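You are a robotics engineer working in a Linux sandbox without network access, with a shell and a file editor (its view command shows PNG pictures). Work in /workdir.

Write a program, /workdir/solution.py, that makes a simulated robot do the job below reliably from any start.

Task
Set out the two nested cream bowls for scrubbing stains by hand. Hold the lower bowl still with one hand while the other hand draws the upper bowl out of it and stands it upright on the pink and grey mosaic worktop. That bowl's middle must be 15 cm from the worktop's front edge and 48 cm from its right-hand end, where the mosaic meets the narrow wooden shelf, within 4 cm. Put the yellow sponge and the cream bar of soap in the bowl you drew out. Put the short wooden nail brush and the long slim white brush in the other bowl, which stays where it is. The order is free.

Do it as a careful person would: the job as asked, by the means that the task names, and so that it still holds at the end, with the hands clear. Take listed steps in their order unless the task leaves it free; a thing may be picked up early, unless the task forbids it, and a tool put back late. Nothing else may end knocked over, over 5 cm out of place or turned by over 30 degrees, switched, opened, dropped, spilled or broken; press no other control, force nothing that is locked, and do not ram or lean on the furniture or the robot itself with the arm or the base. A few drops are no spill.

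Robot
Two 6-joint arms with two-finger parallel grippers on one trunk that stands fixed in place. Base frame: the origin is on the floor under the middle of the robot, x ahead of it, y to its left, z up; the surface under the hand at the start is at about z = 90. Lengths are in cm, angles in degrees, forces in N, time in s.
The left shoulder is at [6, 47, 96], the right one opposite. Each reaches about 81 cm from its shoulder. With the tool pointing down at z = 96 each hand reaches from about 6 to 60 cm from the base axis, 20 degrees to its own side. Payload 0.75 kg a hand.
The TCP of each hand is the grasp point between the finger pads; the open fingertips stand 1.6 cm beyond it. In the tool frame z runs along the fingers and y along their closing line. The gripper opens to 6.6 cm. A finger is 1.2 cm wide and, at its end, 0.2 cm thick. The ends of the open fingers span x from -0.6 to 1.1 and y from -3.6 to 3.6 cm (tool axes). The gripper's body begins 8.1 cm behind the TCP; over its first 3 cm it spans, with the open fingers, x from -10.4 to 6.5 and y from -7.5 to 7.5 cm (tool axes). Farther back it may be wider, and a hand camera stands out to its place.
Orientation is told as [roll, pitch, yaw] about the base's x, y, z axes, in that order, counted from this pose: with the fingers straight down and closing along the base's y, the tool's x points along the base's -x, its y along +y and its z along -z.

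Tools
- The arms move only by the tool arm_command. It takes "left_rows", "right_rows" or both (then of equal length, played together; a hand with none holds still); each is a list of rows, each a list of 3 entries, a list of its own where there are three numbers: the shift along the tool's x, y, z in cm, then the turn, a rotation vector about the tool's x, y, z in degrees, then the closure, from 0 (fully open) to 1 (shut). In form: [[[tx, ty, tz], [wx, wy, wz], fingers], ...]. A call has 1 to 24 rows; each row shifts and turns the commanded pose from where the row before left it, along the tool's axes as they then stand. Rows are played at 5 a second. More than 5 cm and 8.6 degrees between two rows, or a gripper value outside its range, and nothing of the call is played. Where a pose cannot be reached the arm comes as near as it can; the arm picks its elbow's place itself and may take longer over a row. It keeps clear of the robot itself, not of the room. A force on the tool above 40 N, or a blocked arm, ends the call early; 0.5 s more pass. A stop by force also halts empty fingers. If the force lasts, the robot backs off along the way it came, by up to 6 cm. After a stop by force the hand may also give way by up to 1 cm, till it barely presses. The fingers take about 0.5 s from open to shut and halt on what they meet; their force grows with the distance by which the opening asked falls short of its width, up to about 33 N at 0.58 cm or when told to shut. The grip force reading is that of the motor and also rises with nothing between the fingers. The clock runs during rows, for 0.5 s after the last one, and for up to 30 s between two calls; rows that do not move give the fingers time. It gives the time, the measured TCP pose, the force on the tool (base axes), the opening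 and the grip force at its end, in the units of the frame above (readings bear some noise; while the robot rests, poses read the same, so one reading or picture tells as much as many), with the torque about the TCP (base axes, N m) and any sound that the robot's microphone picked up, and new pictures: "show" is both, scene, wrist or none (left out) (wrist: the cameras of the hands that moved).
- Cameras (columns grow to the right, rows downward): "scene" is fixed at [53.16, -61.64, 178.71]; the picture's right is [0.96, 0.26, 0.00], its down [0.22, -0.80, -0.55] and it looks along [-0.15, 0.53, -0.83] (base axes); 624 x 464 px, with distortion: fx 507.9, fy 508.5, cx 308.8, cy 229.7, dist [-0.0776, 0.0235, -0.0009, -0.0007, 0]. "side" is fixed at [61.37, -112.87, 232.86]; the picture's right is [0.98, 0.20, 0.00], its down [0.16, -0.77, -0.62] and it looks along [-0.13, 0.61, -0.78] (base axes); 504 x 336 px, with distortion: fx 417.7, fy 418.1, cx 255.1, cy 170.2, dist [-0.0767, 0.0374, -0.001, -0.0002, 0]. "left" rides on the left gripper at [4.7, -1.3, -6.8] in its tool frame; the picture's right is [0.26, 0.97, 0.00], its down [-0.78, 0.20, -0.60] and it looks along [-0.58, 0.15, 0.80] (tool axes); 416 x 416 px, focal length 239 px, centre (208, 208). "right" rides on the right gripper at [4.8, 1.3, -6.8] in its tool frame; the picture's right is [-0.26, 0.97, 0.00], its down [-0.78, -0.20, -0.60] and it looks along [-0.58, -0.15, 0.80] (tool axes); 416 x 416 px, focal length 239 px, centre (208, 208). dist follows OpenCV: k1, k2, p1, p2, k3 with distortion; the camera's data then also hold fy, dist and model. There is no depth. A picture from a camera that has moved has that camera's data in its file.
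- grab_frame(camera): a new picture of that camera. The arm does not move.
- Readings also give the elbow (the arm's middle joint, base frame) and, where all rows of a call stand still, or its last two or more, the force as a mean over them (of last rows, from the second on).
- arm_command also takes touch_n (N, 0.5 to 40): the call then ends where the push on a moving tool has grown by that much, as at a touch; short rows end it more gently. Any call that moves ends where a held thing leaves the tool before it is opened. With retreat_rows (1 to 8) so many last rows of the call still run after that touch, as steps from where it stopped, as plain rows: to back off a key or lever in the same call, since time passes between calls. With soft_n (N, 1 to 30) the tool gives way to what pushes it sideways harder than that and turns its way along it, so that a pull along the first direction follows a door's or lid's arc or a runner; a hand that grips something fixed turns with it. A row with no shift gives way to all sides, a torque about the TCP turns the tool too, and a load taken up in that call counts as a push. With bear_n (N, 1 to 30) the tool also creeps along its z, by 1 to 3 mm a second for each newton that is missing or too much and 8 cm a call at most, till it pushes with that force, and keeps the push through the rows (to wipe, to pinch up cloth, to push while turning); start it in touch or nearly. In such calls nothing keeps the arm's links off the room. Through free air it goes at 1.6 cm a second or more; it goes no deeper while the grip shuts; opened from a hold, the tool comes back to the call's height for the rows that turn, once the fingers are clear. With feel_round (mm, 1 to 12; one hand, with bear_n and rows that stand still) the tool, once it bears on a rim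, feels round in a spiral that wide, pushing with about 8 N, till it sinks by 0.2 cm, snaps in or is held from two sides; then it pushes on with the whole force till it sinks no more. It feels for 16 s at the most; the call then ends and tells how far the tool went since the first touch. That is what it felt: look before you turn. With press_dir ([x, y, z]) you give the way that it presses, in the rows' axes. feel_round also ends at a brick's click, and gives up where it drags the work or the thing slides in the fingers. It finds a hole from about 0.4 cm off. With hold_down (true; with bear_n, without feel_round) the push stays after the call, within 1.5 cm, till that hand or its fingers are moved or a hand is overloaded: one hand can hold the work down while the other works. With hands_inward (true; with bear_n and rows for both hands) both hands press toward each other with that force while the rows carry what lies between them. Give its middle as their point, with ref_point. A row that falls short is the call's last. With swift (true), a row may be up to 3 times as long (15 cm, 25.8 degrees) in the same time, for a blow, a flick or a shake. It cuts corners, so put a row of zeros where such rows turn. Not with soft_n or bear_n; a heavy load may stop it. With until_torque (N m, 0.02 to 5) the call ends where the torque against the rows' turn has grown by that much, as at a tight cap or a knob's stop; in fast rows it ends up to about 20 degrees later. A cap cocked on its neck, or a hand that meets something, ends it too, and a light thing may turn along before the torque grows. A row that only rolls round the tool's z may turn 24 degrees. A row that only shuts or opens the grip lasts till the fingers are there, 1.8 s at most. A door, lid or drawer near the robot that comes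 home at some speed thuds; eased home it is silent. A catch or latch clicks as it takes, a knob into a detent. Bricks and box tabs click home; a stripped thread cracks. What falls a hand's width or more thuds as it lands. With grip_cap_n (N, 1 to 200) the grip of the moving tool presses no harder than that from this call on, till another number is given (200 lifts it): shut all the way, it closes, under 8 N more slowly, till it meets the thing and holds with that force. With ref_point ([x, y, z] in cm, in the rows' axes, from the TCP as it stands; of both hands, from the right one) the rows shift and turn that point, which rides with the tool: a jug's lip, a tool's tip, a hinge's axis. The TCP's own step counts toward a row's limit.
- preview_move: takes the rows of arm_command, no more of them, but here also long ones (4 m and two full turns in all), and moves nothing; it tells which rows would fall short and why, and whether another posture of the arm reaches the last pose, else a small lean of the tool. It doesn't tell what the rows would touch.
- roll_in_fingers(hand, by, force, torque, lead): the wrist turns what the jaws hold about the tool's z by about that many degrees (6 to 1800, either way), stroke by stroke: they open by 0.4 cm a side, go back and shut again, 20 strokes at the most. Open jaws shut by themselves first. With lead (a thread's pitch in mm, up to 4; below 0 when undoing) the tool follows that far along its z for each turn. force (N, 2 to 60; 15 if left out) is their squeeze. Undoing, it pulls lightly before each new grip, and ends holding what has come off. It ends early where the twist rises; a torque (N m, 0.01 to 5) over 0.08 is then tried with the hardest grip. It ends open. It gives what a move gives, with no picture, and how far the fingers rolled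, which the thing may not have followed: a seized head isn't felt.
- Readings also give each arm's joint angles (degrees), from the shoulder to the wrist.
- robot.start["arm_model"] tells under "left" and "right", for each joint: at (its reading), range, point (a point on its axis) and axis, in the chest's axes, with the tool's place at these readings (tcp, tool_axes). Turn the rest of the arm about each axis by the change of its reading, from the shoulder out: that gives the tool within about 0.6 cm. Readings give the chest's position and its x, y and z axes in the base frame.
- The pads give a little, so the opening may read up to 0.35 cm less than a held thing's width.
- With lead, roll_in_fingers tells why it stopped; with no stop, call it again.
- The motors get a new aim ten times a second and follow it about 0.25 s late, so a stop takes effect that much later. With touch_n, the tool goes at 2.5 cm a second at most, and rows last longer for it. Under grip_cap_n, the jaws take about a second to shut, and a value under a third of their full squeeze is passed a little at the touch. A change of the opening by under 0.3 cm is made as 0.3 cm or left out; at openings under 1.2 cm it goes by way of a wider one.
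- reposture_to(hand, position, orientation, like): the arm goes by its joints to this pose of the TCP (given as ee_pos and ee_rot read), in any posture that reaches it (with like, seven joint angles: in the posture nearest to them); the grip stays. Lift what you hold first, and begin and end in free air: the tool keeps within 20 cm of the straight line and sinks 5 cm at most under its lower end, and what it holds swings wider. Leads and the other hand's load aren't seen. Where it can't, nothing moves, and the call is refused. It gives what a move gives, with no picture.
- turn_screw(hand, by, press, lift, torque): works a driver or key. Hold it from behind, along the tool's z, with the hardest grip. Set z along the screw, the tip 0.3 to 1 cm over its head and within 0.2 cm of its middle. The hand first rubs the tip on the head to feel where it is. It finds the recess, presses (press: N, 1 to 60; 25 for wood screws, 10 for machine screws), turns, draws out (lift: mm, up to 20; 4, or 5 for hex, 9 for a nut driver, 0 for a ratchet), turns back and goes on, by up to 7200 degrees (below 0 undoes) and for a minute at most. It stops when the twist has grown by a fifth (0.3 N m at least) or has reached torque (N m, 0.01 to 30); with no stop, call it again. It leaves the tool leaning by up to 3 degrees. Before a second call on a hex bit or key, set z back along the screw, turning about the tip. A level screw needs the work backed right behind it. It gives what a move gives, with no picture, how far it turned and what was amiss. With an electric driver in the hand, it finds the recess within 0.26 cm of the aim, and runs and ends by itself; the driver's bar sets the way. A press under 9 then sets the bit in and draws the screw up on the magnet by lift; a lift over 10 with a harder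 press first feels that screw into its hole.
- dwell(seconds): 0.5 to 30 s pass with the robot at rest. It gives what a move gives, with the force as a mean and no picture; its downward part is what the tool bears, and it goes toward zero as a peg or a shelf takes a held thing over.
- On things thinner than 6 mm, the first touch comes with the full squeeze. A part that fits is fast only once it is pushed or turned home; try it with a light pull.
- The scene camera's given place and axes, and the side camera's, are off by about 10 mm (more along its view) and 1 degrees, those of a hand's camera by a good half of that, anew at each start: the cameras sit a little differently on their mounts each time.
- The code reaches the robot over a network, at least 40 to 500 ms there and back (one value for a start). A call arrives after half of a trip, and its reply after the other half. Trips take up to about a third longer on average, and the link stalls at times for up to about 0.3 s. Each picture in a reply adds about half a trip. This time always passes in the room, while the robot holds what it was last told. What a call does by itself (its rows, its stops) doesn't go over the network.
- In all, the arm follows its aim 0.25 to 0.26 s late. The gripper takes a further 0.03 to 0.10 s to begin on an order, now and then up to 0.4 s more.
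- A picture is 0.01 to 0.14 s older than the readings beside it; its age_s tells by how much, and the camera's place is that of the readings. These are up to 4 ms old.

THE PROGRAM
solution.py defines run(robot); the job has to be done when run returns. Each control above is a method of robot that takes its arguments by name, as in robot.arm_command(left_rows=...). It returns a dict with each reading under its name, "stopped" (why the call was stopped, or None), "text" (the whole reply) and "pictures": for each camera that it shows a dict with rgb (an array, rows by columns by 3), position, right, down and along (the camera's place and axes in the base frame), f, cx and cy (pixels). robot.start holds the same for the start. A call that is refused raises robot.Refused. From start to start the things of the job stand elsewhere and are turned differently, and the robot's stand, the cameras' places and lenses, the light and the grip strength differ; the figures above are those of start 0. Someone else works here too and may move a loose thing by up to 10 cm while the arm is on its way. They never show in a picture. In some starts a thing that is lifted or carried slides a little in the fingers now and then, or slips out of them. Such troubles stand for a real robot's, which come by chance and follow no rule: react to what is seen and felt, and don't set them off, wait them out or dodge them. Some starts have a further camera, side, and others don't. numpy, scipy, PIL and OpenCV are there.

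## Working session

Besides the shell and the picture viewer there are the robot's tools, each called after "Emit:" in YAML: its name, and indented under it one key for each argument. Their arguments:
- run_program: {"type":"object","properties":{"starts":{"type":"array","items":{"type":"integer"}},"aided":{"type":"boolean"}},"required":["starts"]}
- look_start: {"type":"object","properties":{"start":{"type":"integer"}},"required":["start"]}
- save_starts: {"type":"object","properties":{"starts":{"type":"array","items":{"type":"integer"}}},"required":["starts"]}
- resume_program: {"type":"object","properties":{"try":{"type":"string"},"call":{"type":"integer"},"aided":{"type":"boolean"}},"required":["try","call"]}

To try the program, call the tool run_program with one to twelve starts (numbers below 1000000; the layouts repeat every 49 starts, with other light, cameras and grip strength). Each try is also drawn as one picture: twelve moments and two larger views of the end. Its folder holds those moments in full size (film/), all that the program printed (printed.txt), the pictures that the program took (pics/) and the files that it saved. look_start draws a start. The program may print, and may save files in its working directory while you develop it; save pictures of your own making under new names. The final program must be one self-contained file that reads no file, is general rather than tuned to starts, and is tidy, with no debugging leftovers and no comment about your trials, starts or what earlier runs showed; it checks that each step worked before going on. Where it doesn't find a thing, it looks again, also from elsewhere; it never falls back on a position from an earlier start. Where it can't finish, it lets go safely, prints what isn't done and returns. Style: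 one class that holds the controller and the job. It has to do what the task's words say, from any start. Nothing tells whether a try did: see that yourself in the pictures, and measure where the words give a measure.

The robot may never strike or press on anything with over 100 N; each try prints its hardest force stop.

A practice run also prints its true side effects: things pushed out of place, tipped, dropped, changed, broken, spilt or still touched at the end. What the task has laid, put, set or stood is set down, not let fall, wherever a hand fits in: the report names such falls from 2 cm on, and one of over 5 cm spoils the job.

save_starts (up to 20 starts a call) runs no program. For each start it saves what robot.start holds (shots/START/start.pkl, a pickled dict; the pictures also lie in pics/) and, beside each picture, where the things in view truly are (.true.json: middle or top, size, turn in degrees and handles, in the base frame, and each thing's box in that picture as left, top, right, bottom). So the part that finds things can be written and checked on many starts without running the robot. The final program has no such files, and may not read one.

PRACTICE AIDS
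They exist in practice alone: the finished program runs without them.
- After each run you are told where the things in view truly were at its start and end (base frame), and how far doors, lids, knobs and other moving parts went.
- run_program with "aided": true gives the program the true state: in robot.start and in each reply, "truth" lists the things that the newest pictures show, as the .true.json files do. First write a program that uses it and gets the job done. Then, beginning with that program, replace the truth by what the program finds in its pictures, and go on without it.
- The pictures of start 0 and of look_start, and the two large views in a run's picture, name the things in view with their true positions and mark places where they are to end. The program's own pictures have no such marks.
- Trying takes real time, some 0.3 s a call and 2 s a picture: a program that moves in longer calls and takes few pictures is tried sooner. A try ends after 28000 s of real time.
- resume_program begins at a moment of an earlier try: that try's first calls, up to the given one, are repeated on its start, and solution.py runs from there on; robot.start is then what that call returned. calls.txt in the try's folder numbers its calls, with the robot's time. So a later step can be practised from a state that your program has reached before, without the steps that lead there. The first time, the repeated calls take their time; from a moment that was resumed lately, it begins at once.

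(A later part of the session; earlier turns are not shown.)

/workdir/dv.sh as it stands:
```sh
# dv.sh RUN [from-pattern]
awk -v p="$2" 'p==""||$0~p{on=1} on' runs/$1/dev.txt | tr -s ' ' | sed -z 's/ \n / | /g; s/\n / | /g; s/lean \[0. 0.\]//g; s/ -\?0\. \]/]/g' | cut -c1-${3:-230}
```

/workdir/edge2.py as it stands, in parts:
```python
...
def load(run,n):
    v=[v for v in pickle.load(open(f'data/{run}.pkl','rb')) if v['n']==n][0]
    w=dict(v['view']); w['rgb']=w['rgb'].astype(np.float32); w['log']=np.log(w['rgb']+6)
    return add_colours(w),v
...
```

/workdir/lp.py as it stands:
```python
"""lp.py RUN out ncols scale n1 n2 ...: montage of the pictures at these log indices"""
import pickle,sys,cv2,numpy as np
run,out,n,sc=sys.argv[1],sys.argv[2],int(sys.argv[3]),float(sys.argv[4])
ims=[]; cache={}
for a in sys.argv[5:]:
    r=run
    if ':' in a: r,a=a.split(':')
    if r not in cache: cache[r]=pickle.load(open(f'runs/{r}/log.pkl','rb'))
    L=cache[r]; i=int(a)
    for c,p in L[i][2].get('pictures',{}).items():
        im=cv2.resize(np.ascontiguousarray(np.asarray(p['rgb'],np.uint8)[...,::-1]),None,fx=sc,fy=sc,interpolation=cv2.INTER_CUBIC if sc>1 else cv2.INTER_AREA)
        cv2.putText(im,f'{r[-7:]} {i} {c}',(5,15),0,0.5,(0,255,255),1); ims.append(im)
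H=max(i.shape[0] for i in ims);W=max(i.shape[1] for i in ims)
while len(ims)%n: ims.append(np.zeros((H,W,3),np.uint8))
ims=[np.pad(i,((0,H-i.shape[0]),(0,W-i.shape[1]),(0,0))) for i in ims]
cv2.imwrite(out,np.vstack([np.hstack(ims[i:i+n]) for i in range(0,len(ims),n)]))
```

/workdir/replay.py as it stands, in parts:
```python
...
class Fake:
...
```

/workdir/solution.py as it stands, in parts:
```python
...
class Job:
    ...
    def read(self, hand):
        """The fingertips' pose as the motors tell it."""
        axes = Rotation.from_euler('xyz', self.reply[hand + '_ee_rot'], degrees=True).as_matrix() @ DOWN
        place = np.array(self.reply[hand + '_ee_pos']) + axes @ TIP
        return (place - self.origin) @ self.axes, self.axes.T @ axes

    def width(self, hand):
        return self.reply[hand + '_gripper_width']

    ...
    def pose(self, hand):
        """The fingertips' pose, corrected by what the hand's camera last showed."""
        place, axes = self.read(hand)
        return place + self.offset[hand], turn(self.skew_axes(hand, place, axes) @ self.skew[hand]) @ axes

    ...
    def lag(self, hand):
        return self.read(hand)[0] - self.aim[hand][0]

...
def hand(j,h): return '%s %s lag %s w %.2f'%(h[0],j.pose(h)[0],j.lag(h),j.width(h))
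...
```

View /workdir/runs/017_start0/film.png

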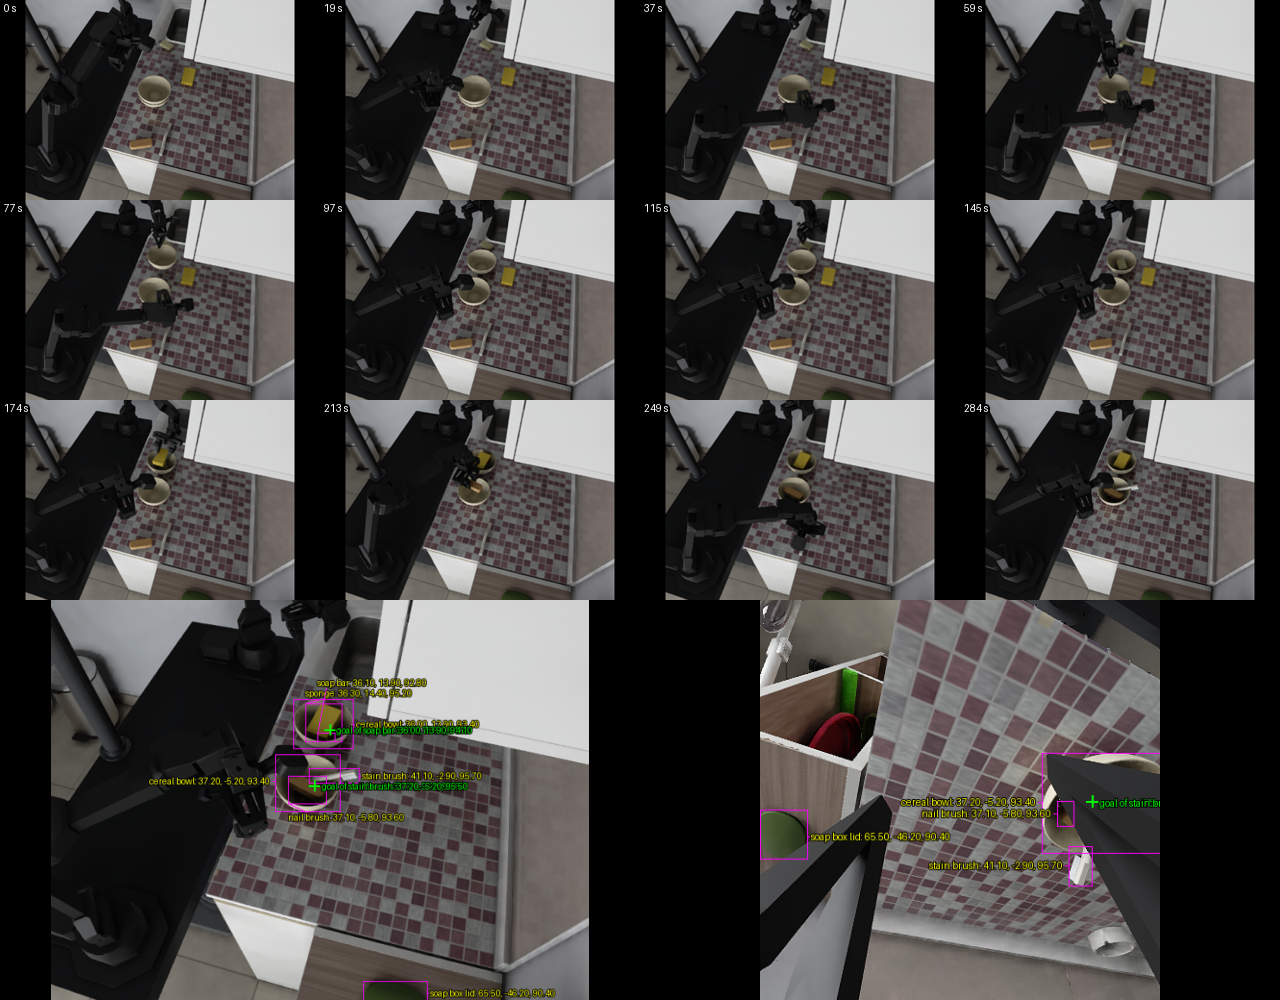

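```bash
cd /workdir && sh dv.sh 017_start0 find_bowls 200; echo; sh dv.sh 017_start4 find_bowls 200
```

```text
65 96s find_bowls | lower true [14.2 29.8 3.4] t0 err [-0.05 -0.04]  | upper true [13. 48.9 3.4] t0 err [-0.11 -0.18]  | fit soap n1 0.33 | fit soap n4 0.83
73 107s find soap | soap true [11.7 65.9 1. ] t0 err [ 0.1 -0.03] 1
73 107s watch left soap False l [ 8.09 57.73 20.89] lag [ 0.17 -0.05 -0.18] w 6.60 | soap true [11.7 65.9 1. ] t0 err [ 0.1 -0.03] 1
73 107s take left soap False l [ 8.09 57.73 20.89] lag [ 0.17 -0.05 -0.18] w 6.60 | soap true [11.7 65.9 1. ] t0 err [ 0.1 -0.03] 1 | fit soap n1 0.94
75 112s watch left soap True l [ 8.92 67.32 9.18] lag [-0. -0.03 0.09] w 6.60 | soap true [11.7 65.9 1. ] t0 err [0.05 0.14] -0 | fit soap n1 0.93
78 116s watch left soap True l [11.58 65.69 3.96] lag [0.03 0.19 0.07] w 6.60 | soap true [11.7 65.9 1. ] t0 err [ 0.08 0.11] -0
82 125s take left soap True l [11.58 65.92 8.73] lag [-0.01 0.1 -0.42] w 4.54 | soap true [11.7 66. 9.4] t1 err [ 0.08 0.12 -0.02] -0 | fit upper n1 0.83
84 128s watch_bowl left upper bowl True l [12.89 48.5 9.04] lag [ 0.04 0.09 -0.14] w 4.54 | upper true [13. 48.9 3.4] t0 err [-0.1 -0.06] 
94 141s let_go left l [12.95 48.79 2.58] lag [0.16 0.19 0.01] w 5.13
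95 143s lay left soap upper bowl True l [12.9 48.94 8.68] lag [ 0. 0.1 -0.47] w 5.13 | soap true [13.1 48.9 2.8] t2 err [-0.05 0.15 0.51] -0 | upper true [13. 48.9 3.4] t0 err [-0.1 -0.06]  | fit spon
102 153s watch left sponge True l [29.37 51.13 10.02] lag [-0.08 0.07 0.16] w 6.60 | sponge true [28. 46.5 1.4] t0 err [ 0.17 0.05] 0 | fit spong n1 0.83
105 157s watch left sponge True l [28.16 48. 3.87] lag [-0.09 0.43 0.13] w 6.60 | sponge true [28. 46.5 1.4] t0 err [ 0.07 0.05] 0
110 168s take left sponge True l [29.2 51.3 9.46] lag [-0.03 0.07 -0.48] w 4.63 | sponge true [29.4 51.7 10.1] t0 err [ 0.06 0.15 -0.38] -2 | fit upper n1 0.73
112 170s watch_bowl left upper bowl True l [12.92 49.5 9.73] lag [ 0. 0.25 -0.23] w 4.63 | upper true [13. 48.9 3.4] t0 err [-0.06 -0.14] 
122 182s let_go left l [13.04 49.06 5.39] lag [-0. 0.19 -0.22] w 6.44
123 184s lay left sponge upper bowl True l [12.98 49.26 9.35] lag [-0.05 0.17 -0.59] w 6.44 | sponge true [13.3 49.4 5.2] t0 err [0.12 0.11 0.58] -15 | upper true [13. 48.9 3.4] t0 err [-0.06 -0.14]  
130 194s watch right nail brush True r [12.23 3.63 9.93] lag [-0.26 0.05 0.18] w 6.57 | nail brush true [15.6 4.9 1.7] t0 err [-0.12 -0.05] 0 | fit nail n1 0.97
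133 198s watch right nail brush True r [15.26 4.81 4.34] lag [-0.1 0.27 0.29] w 5.97 | nail brush true [15.6 4.9 1.7] t0 err [-0.08 -0.04] 0
137 207s take right nail brush True r [15.3 4.76 9.49] lag [-0.01 0.04 -0.29] w 3.50 | nail brush true [15.5 4.9 10.4] t1 err [ 0.01 -0.05 -0.19] 0 | fit lower n1 0.84
139 213s watch_bowl right lower bowl True r [13.71 28.75 10.17] lag [-0.03 -0.13 0.38] w 3.50 | lower true [14.2 29.8 3.4] t0 err [-0.01 -0.14] 
149 226s let_go right r [14.08 28.83 2.95] lag [-0.21 0.04 0.56] w 4.10
150 228s lay right nail brush lower bowl True r [13.13 29.07 9.86] lag [ 0.05 -0.07 0.07] w 4.10 | nail brush true [14.1 29.2 3.6] t10 err [0.14 0.39 0.06] 2 | lower true [14.2 29.8 3.4] t0 err [-0.01
157 243s watch right white brush True r [24.4 14.35 9.6 ] lag [-0.26 0.15 0.42] w 6.60 | white brush true [24.8 10.4 1.3] t0 err [0.21 0.05] -1 | fit white n1 0.90
160 248s watch right white brush True r [24.47 10.91 4. ] lag [0.05 0.15 0.4 ] w 4.00 | white brush true [24.8 10.4 1.3] t0 err [0.6 0.08] -0
167 260s take right white brush True r [24.3 10.53 9.09] lag [-0.23 0.01 -0.16] w 1.04 | white brush true [24.4 10.3 10. ] t1 err [ 0.47 0.27 -0.12] 3 | fit lower n1 0.98
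169 265s watch_bowl right lower bowl True r [18.06 32.15 12.87] lag [-0.03 -0.03 0.42] w 1.04 | lower true [14.2 29.8 3.4] t0 err [ 0.02 -0.02] 
177 276s let_go right r [17.92 32.56 5.94] lag [-0.24 0.08 0.72] w 2.43
178 278s lay right white brush lower bowl True r [17.89 32.47 12.61] lag [-0.07 0.04 0.19] w 2.43 | white brush true [18.1 32.1 5.7] t30 err [0.15 0.83 1.29] -3 | lower true [14.2 29.8 3.4] t0 err [ 0
0 stops

68 100s find_bowls | lower true [14.5 29.8 3.4] t0 err [ 0.05 -0.02]  | upper true [13.6 48.6 3.4] t0 err [-0.14 0.08]  | fit soap n1 0.94
70 105s watch left soap True l [16.16 65.45 9.11] lag [-0.23 -0.24 0.05] w 6.57 | soap true [19.1 64.2 1. ] t0 err [0.08 0.08] -0 | fit soap n1 0.96
73 108s watch left soap True l [19.04 64.14 3.73] lag [-0.24 0.14 -0.31] w 6.57 | soap true [19.1 64.2 1. ] t0 err [0.08 0.07] 1
80 120s take left soap True l [18.81 64.26 8.66] lag [-0.28 0.14 -0.58] w 4.52 | soap true [18.9 64.3 9.4] t0 err [ 0.17 0.08 -0.18] -0 | fit upper n1 0.81
82 122s watch_bowl left upper bowl True l [13.68 48.69 8.9 ] lag [ 0.07 0.2 -0.37] w 4.52 | upper true [13.6 48.6 3.4] t0 err [-0.17 0.04] 
92 134s let_go left l [13.57 48.54 1.91] lag [ 0.08 0.24 -0.1 ] w 5.13
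93 136s lay left soap upper bowl True l [13.37 48.64 8.83] lag [-0.11 0.1 -0.41] w 5.13 | soap true [13.6 48.6 2.8] t1 err [ 0.07 -0. -0.18] 0 | upper true [13.6 48.6 3.4] t0 err [-0.17 0.04]  | fit s
100 144s watch left sponge True l [28.34 60.05 9.39] lag [-0.22 -0.06 0.11] w 6.60 | sponge true [28. 46.5 1.4] t0 err [ 0.18 0.01] 1 | fit spong n1 0.77
103 148s watch left sponge True l [28.33 49.76 3.6 ] lag [0.18 0.2 0.31] w 6.60 | sponge true [28. 46.5 1.4] t0 err [ 0.04 0.] 1
108 159s take left sponge True l [29.2 57.77 9.63] lag [-0.16 0.03 -0.41] w 4.69 | sponge true [29.4 57.2 9.5] t0 err [-0. 0.2 0.29] -2 | fit upper n1 1.00
110 165s watch_bowl left upper bowl True l [13.69 48.82 12.37] lag [-0.09 0.1 -0.19] w 4.69 | upper true [13.6 48.6 3.4] t0 err [-0.11 -0.] 
117 174s let_go left l [13.2 48.29 7.39] lag [-0.02 -0.1 0.29] w 6.49
118 176s lay left sponge upper bowl True l [13.09 48.53 10.66] lag [-0.11 0.1 -0.54] w 6.49 | sponge true [13.1 48.5 5.2] t0 err [ 0.1 -0.62 2.24] -60 | upper true [13.6 48.6 3.4] t0 err [-0.11 -0.]  
125 184s watch right nail brush True r [25.42 17.15 10.24] lag [-0.36 -0.04 -0.02] w 6.60 | nail brush true [30.6 22.5 1.7] t0 err [ 0.17 0.01] -0 | fit nail n1 1.00
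128 189s watch right nail brush True r [29.17 21.09 4.28] lag [0.05 0.01 0.6 ] w 6.01 | nail brush true [30.6 22.5 1.7] t0 err [ 0.13 0.03] -0
134 199s take right nail brush True r [27.84 19.83 9.51] lag [ 0.05 0.24 -0.36] w 3.51 | nail brush true [28.4 20.4 10.2] t0 err [ 0.08 -0.01 -0.06] -0 | fit lower n1 0.88
136 202s watch_bowl right lower bowl True r [14.02 28.99 9.8 ] lag [ 0.01 0.07 -0.03] w 3.51 | lower true [14.5 29.8 3.4] t0 err [-0.16 -0.07] 
146 214s let_go right r [14.33 28.72 3.07] lag [0.08 0.13 0.27] w 4.12
147 216s lay right nail brush lower bowl True r [14.34 28.7 9.7 ] lag [-0.05 0.04 -0.18] w 4.11 | nail brush true [14.9 29.3 3.5] t9 err [0.04 0.16 0.64] 2 | lower true [14.6 29.8 3.4] t0 err [-0.26 -
154 225s watch right white brush True r [18.13 6.15 9.23] lag [0.08 0.35 0.14] w 6.60 | white brush true [21.3 5. 1.3] t0 err [0.06 0.05] -1 | fit white n1 0.74
159 231s watch right white brush True r [20.54 4.87 4.13] lag [-0.18 0.27 -0.31] w 4.00 | white brush true [21.3 5. 1.3] t0 err [0.04 0.08] -1
165 241s take right white brush True r [20.65 5.25 9.06] lag [ 0.06 0.28 -0.19] w 1.01 | white brush true [21.5 5.1 10. ] t2 err [-0.15 0.19 -0.14] 2 | fit lower n1 0.84
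167 246s watch_bowl right lower bowl True r [12.7 34.4 13.02] lag [ 0.21 -0.28 -0.05] w 1.00 | lower true [14.6 29.8 3.4] t0 err [ 0.02 -0.24] 
173 254s let_go right r [12.97 34.34 6.47] lag [ 0.12 -0.01 0.01] w 2.41
174 256s lay right white brush lower bowl True r [13.09 34.43 12. ] lag [ 0.06 0.04 -0.43] w 2.41 | white brush true [13.7 34.5 5.8] t32 err [-0. 1. 1.67] -9 | lower true [14.6 29.8 3.4] t0 err [ 0.02
0 stops
```

```bash
cd /workdir && cat > rp.py <<'EOF'
"""rp.py RUN a-b a-b ...: replay, printing the hand's state at these calls"""
import pickle,sys,io,contextlib,os,numpy as np
from replay import Fake
run=sys.argv[1]; R=[tuple(map(int,a.split('-'))) for a in sys.argv[2:]]
L=pickle.load(open(f'runs/{run}/log.pkl','rb')); G={}; exec(open(f'runs/{run}/solution.py').read(),G)
F=Fake(L); J=G['Job']; old=J.play; out=[]
def play(s,hand,*a,**k):
    r=old(s,hand,*a,**k)
    if any(a<=F.i<=b for a,b in R):
        n=s.load[hand]; T=G['truth'](s); p,A=s.pose(hand)
        out.append('%d %s p %s z %s lag %s rot %s F %s w %.2f %s'%(F.i,hand[0],p,A[:,2],s.lag(hand),G['turn_vector'](s.read(hand)[1]@s.aim[hand][1].T).round(1),np.array(s.reply[hand+'_wrist_force']),s.width(hand),G['mid'](s,n) if n else ''))
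    if F.i>max(b for a,b in R): raise SystemExit
    return r
J.play=play; os.chdir('/tmp')
try:
    with contextlib.redirect_stdout(io.StringIO()): G['run'](F)
except SystemExit: pass
print('\n'.join(' '.join(l.split()) for l in out))
EOF
python rp.py 017_start4 111-118 168-174 & python rp.py 017_start0 84-94 112-122 170-178 > /tmp/o2; wait; cat /tmp/o2;  python lp.py 017_start4 v/c.png 4 0.8 94 119 148 175 017_start0:96 017_start0:124 017_start0:151 017_start0:179
```

```text
111 l p [13.3 48.54 11.21] z [ 0.54 0.31 -0.78] lag [0.1 0.11 0.01] rot [ 0.1 -0.6 0.1] F [-9.3 17.2 -3.8] w 4.69 [13.81 48.84 11.26]
112 l p [13.17 48.61 8.31] z [ 0.54 0.31 -0.78] lag [-0.02 0.18 -0.06] rot [ 0.2 -0.3 0.1] F [ 1.9 -2.4 5.6] w 4.69 [13.69 48.91 8.35]
113 l p [13.13 48.54 7.51] z [ 0.53 0.32 -0.79] lag [-0.09 0.29 -0.32] rot [0.9 0. 0.2] F [-7.7 13.5 -0.7] w 4.69 [13.64 48.83 7.55]
114 l p [13.16 48.42 7.63] z [ 0.53 0.31 -0.79] lag [-0.13 0.28 -0.46] rot [1.2 0.1 0.3] F [ 0.3 -0.3 -6.6] w 4.69 [13.67 48.71 7.67]
115 l p [13.3 48.18 7.7 ] z [ 0.54 0.3 -0.79] lag [-0.03 0.03 -0.13] rot [ 0.6 -0.2 -0.1] F [ 11. -21.1 2.3] w 4.69 [13.81 48.47 7.73]
116 l p [13.21 48.3 7.41] z [ 0.54 0.3 -0.79] lag [-0.01 -0.1 0.31] rot [-0.1 -0.4 -0.1] F [ 3. -3. 4.3] w 4.69 [13.72 48.6 7.44]
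117 l p [13.2 48.29 7.39] z [ 0.54 0.3 -0.79] lag [-0.02 -0.1 0.29] rot [-0. -0.4 -0. ] F [-1.1 2.7 -0.6] w 6.49
118 l p [13.09 48.53 10.66] z [ 0.53 0.31 -0.79] lag [-0.11 0.1 -0.54] rot [0.2 0. 0.1] F [-0.2 -0.6 -8.1] w 6.49
168 r p [13.12 34.54 12.72] z [ 0.16 0.43 -0.89] lag [0.09 0.15 0.3 ] rot [ 0. -0.4 0.3] F [2.4 2.5 6.9] w 1.00 [12.87 34.9 13.75]
169 r p [13.12 34.44 8.41] z [ 0.16 0.43 -0.89] lag [0.1 0.05 0.4 ] rot [ 0. -0.1 0.3] F [2.5 2.7 6.5] w 1.00 [12.88 34.8 9.44]
170 r p [13.11 34.44 7.45] z [ 0.16 0.43 -0.89] lag [0.18 0.09 0.43] rot [ 0.1 -0.2 -0. ] F [2.3 2.1 6.3] w 1.00 [12.87 34.8 8.48]
171 r p [13.03 34.34 6.73] z [ 0.16 0.43 -0.89] lag [0.18 0.04 0.15] rot [ 0.2 -0.3 0.1] F [3.9 2.7 5.5] w 1.00 [12.79 34.7 7.76]
172 r p [12.96 34.32 6.44] z [ 0.15 0.42 -0.89] lag [ 0.11 -0.03 -0.02] rot [-0. -0.2 0.3] F [-13.7 -14.6 -4.7] w 1.00 [12.72 34.69 7.47]
173 r p [12.97 34.34 6.47] z [ 0.15 0.42 -0.89] lag [ 0.12 -0.01 0.01] rot [-0. -0.2 0.3] F [-4.3 -4.7 1.1] w 2.41
174 r p [13.09 34.43 12. ] z [ 0.16 0.42 -0.89] lag [ 0.06 0.04 -0.43] rot [-0.1 0. 0. ] F [ 0. -0.5 -8.7] w 2.41
85 l p [12.89 48.73 8.9 ] z [-0. 0.02 -1. ] lag [-0.01 -0.11 -0.25] rot [ 1. -0. -0.2] F [ 16.2 -18.4 4.3] w 4.54 [12.89 48.72 9.55]
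86 l p [12.93 49.02 4.94] z [ 0. 0.01 -1. ] lag [0.03 0.18 0.28] rot [ 0.7 -0.2 -0.2] F [ 3.4 -2.1 6.6] w 4.54 [12.93 49.02 5.59]
87 l p [12.84 48.88 3.82] z [ 0. 0. -1.] lag [-0.03 0.22 0.04] rot [ 0.8 -0.3 -0.1] F [ 3.5 -4. 6.6] w 4.54 [12.84 48.88 4.47]
88 l p [12.88 48.87 3.73] z [-0. 0.01 -1. ] lag [-0.05 0.25 -0.29] rot [ 1.2 -0.1 -0. ] F [-14.8 14.7 -4.7] w 4.54 [12.88 48.87 4.38]
89 l p [13.02 48.79 3.87] z [-0. 0. -1.] lag [ 0.07 0.2 -0.49] rot [ 1.2 -0.1 0.1] F [ -2.3 1.9 -10.2] w 4.54 [13.02 48.79 4.52]
90 l p [13.01 48.74 3.92] z [-0. -0. -1.] lag [ 0.17 0.1 -0.23] rot [ 1.1 -0.1 -0.2] F [ 11.6 -14.8 1.3] w 4.54 [13.01 48.74 4.57]
91 l p [12.79 48.94 3.19] z [-0. -0. -1.] lag [ 0.07 0.2 -0.3 ] rot [ 1. 0.1 -0.2] F [ 13.7 -15.6 2.1] w 4.54 [12.79 48.94 3.84]
92 l p [12.94 48.88 3.06] z [ 0. -0. -1.] lag [ 0.11 0.24 -0.11] rot [ 0.8 -0.1 -0.2] F [-3. 2.9 3.4] w 4.54 [12.94 48.88 3.71]
93 l p [12.99 48.78 2.66] z [ 0. -0. -1.] lag [0.2 0.18 0.09] rot [ 0.6 -0.4 -0.2] F [ 2.9 -3. 6.4] w 4.54 [12.99 48.78 3.31]
94 l p [12.95 48.79 2.58] z [ 0. -0. -1.] lag [0.16 0.19 0.01] rot [ 0.6 -0.3 -0.2] F [ 3.8 -2.9 6.2] w 5.13
113 l p [12.71 49.32 9.64] z [-0.13 -0.47 -0.87] lag [-0.32 0.24 -0.3 ] rot [ 0.9 -0.1 -0.2] F [-11.4 8.6 -4. ] w 4.63 [12.83 49.77 9.91]
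114 l p [12.95 49.14 8.43] z [-0.13 -0.47 -0.87] lag [-0.08 0.06 -0.01] rot [ 0.8 -0.1 -0.1] F [ 2.3 -0.5 7.1] w 4.63 [13.07 49.59 8.7 ]
115 l p [12.92 48.97 7.8 ] z [-0.13 -0.48 -0.87] lag [-0.19 -0.06 -0.06] rot [ 1. -0.4 -0.2] F [ 2.3 -2.1 6.5] w 4.63 [13.04 49.42 8.06]
116 l p [13.02 49.15 7.44] z [-0.13 -0.48 -0.87] lag [-0.2 0.01 -0.07] rot [ 1. -0.3 -0.1] F [ 3.2 -1.8 7.2] w 4.63 [13.14 49.6 7.7 ]
117 l p [13.07 49.13 7.03] z [-0.13 -0.49 -0.86] lag [-0.16 0.06 -0.08] rot [ 0.8 -0.2 -0.2] F [ 2.5 -1.7 6.6] w 4.63 [13.19 49.58 7.29]
118 l p [13.11 49.1 6.68] z [-0.13 -0.49 -0.86] lag [-0.09 0.07 -0.04] rot [ 0.6 -0. -0.2] F [ 3.3 -0.4 7.4] w 4.63 [13.23 49.55 6.94]
119 l p [13.06 49.16 6.14] z [-0.13 -0.48 -0.87] lag [-0.05 0.15 -0.14] rot [ 0.7 -0.1 -0.2] F [ 4.6 -0.7 7.5] w 4.63 [13.18 49.61 6.41]
120 l p [13.07 49.15 5.82] z [-0.13 -0.48 -0.87] lag [-0.01 0.21 -0.16] rot [ 0.8 -0.3 -0.4] F [ 3.4 -1.6 6.9] w 4.63 [13.19 49.6 6.09]
121 l p [13.07 49.07 5.52] z [-0.12 -0.49 -0.86] lag [ 0.03 0.19 -0.09] rot [ 0.6 -0.4 -0. ] F [ 3.2 -0.1 8.1] w 4.63 [13.19 49.52 5.78]
122 l p [13.04 49.06 5.39] z [-0.13 -0.48 -0.87] lag [-0. 0.19 -0.22] rot [ 0.7 -0.2 -0. ] F [-3.2 1.8 2.6] w 6.44
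170 r p [17.91 32.4 12.87] z [ 0.45 0.01 -0.89] lag [-0.05 -0.03 0.44] rot [ 0.6 0.1 -0.1] F [-12.7 -22.5 -8.7] w 1.04 [18.18 32.74 13.9 ]
171 r p [17.99 32.51 7.94] z [ 0.45 -0. -0.89] lag [0.03 0.08 0.05] rot [ 0.1 0.3 -0.2] F [12. 23.4 2.5] w 1.04 [18.26 32.85 8.97]
172 r p [17.91 32.4 7.43] z [ 0.45 0. -0.89] lag [-0.02 0.05 0.19] rot [0.1 0.6 0.1] F [13.5 24. 4.2] w 1.04 [18.17 32.75 8.46]
173 r p [17.98 32.39 7.06] z [ 0.46 -0. -0.89] lag [0. 0.01 0.36] rot [ 0.2 0. -0.2] F [4. 7.3 5.8] w 1.04 [18.23 32.73 8.1 ]
174 r p [17.88 32.38 6.44] z [ 0.46 0. -0.89] lag [-0.08 -0.05 0.32] rot [ 0.2 -0.4 -0.1] F [3.2 5.9 5.2] w 1.04 [18.13 32.73 7.47]
175 r p [17.84 32.42 6.24] z [ 0.45 0. -0.89] lag [-0.2 -0.06 0.47] rot [ 0.3 -0.3 0. ] F [-11.2 -18.9 -3. ] w 1.04 [18.1 32.77 7.27]
176 r p [17.95 32.59 5.96] z [ 0.45 0.01 -0.89] lag [-0.21 0.11 0.74] rot [ 0.6 -0.3 0.2] F [0.1 2.6 6.4] w 1.03 [18.21 32.94 6.99]
177 r p [17.92 32.56 5.94] z [ 0.45 0. -0.89] lag [-0.24 0.08 0.72] rot [ 0.5 -0.2 0.1] F [-0.1 0.6 0.8] w 2.43
178 r p [17.89 32.47 12.61] z [ 0.45 0.01 -0.89] lag [-0.07 0.04 0.19] rot [0.5 0. 0.1] F [-10.5 -16.9 -7.2] w 2.43
```

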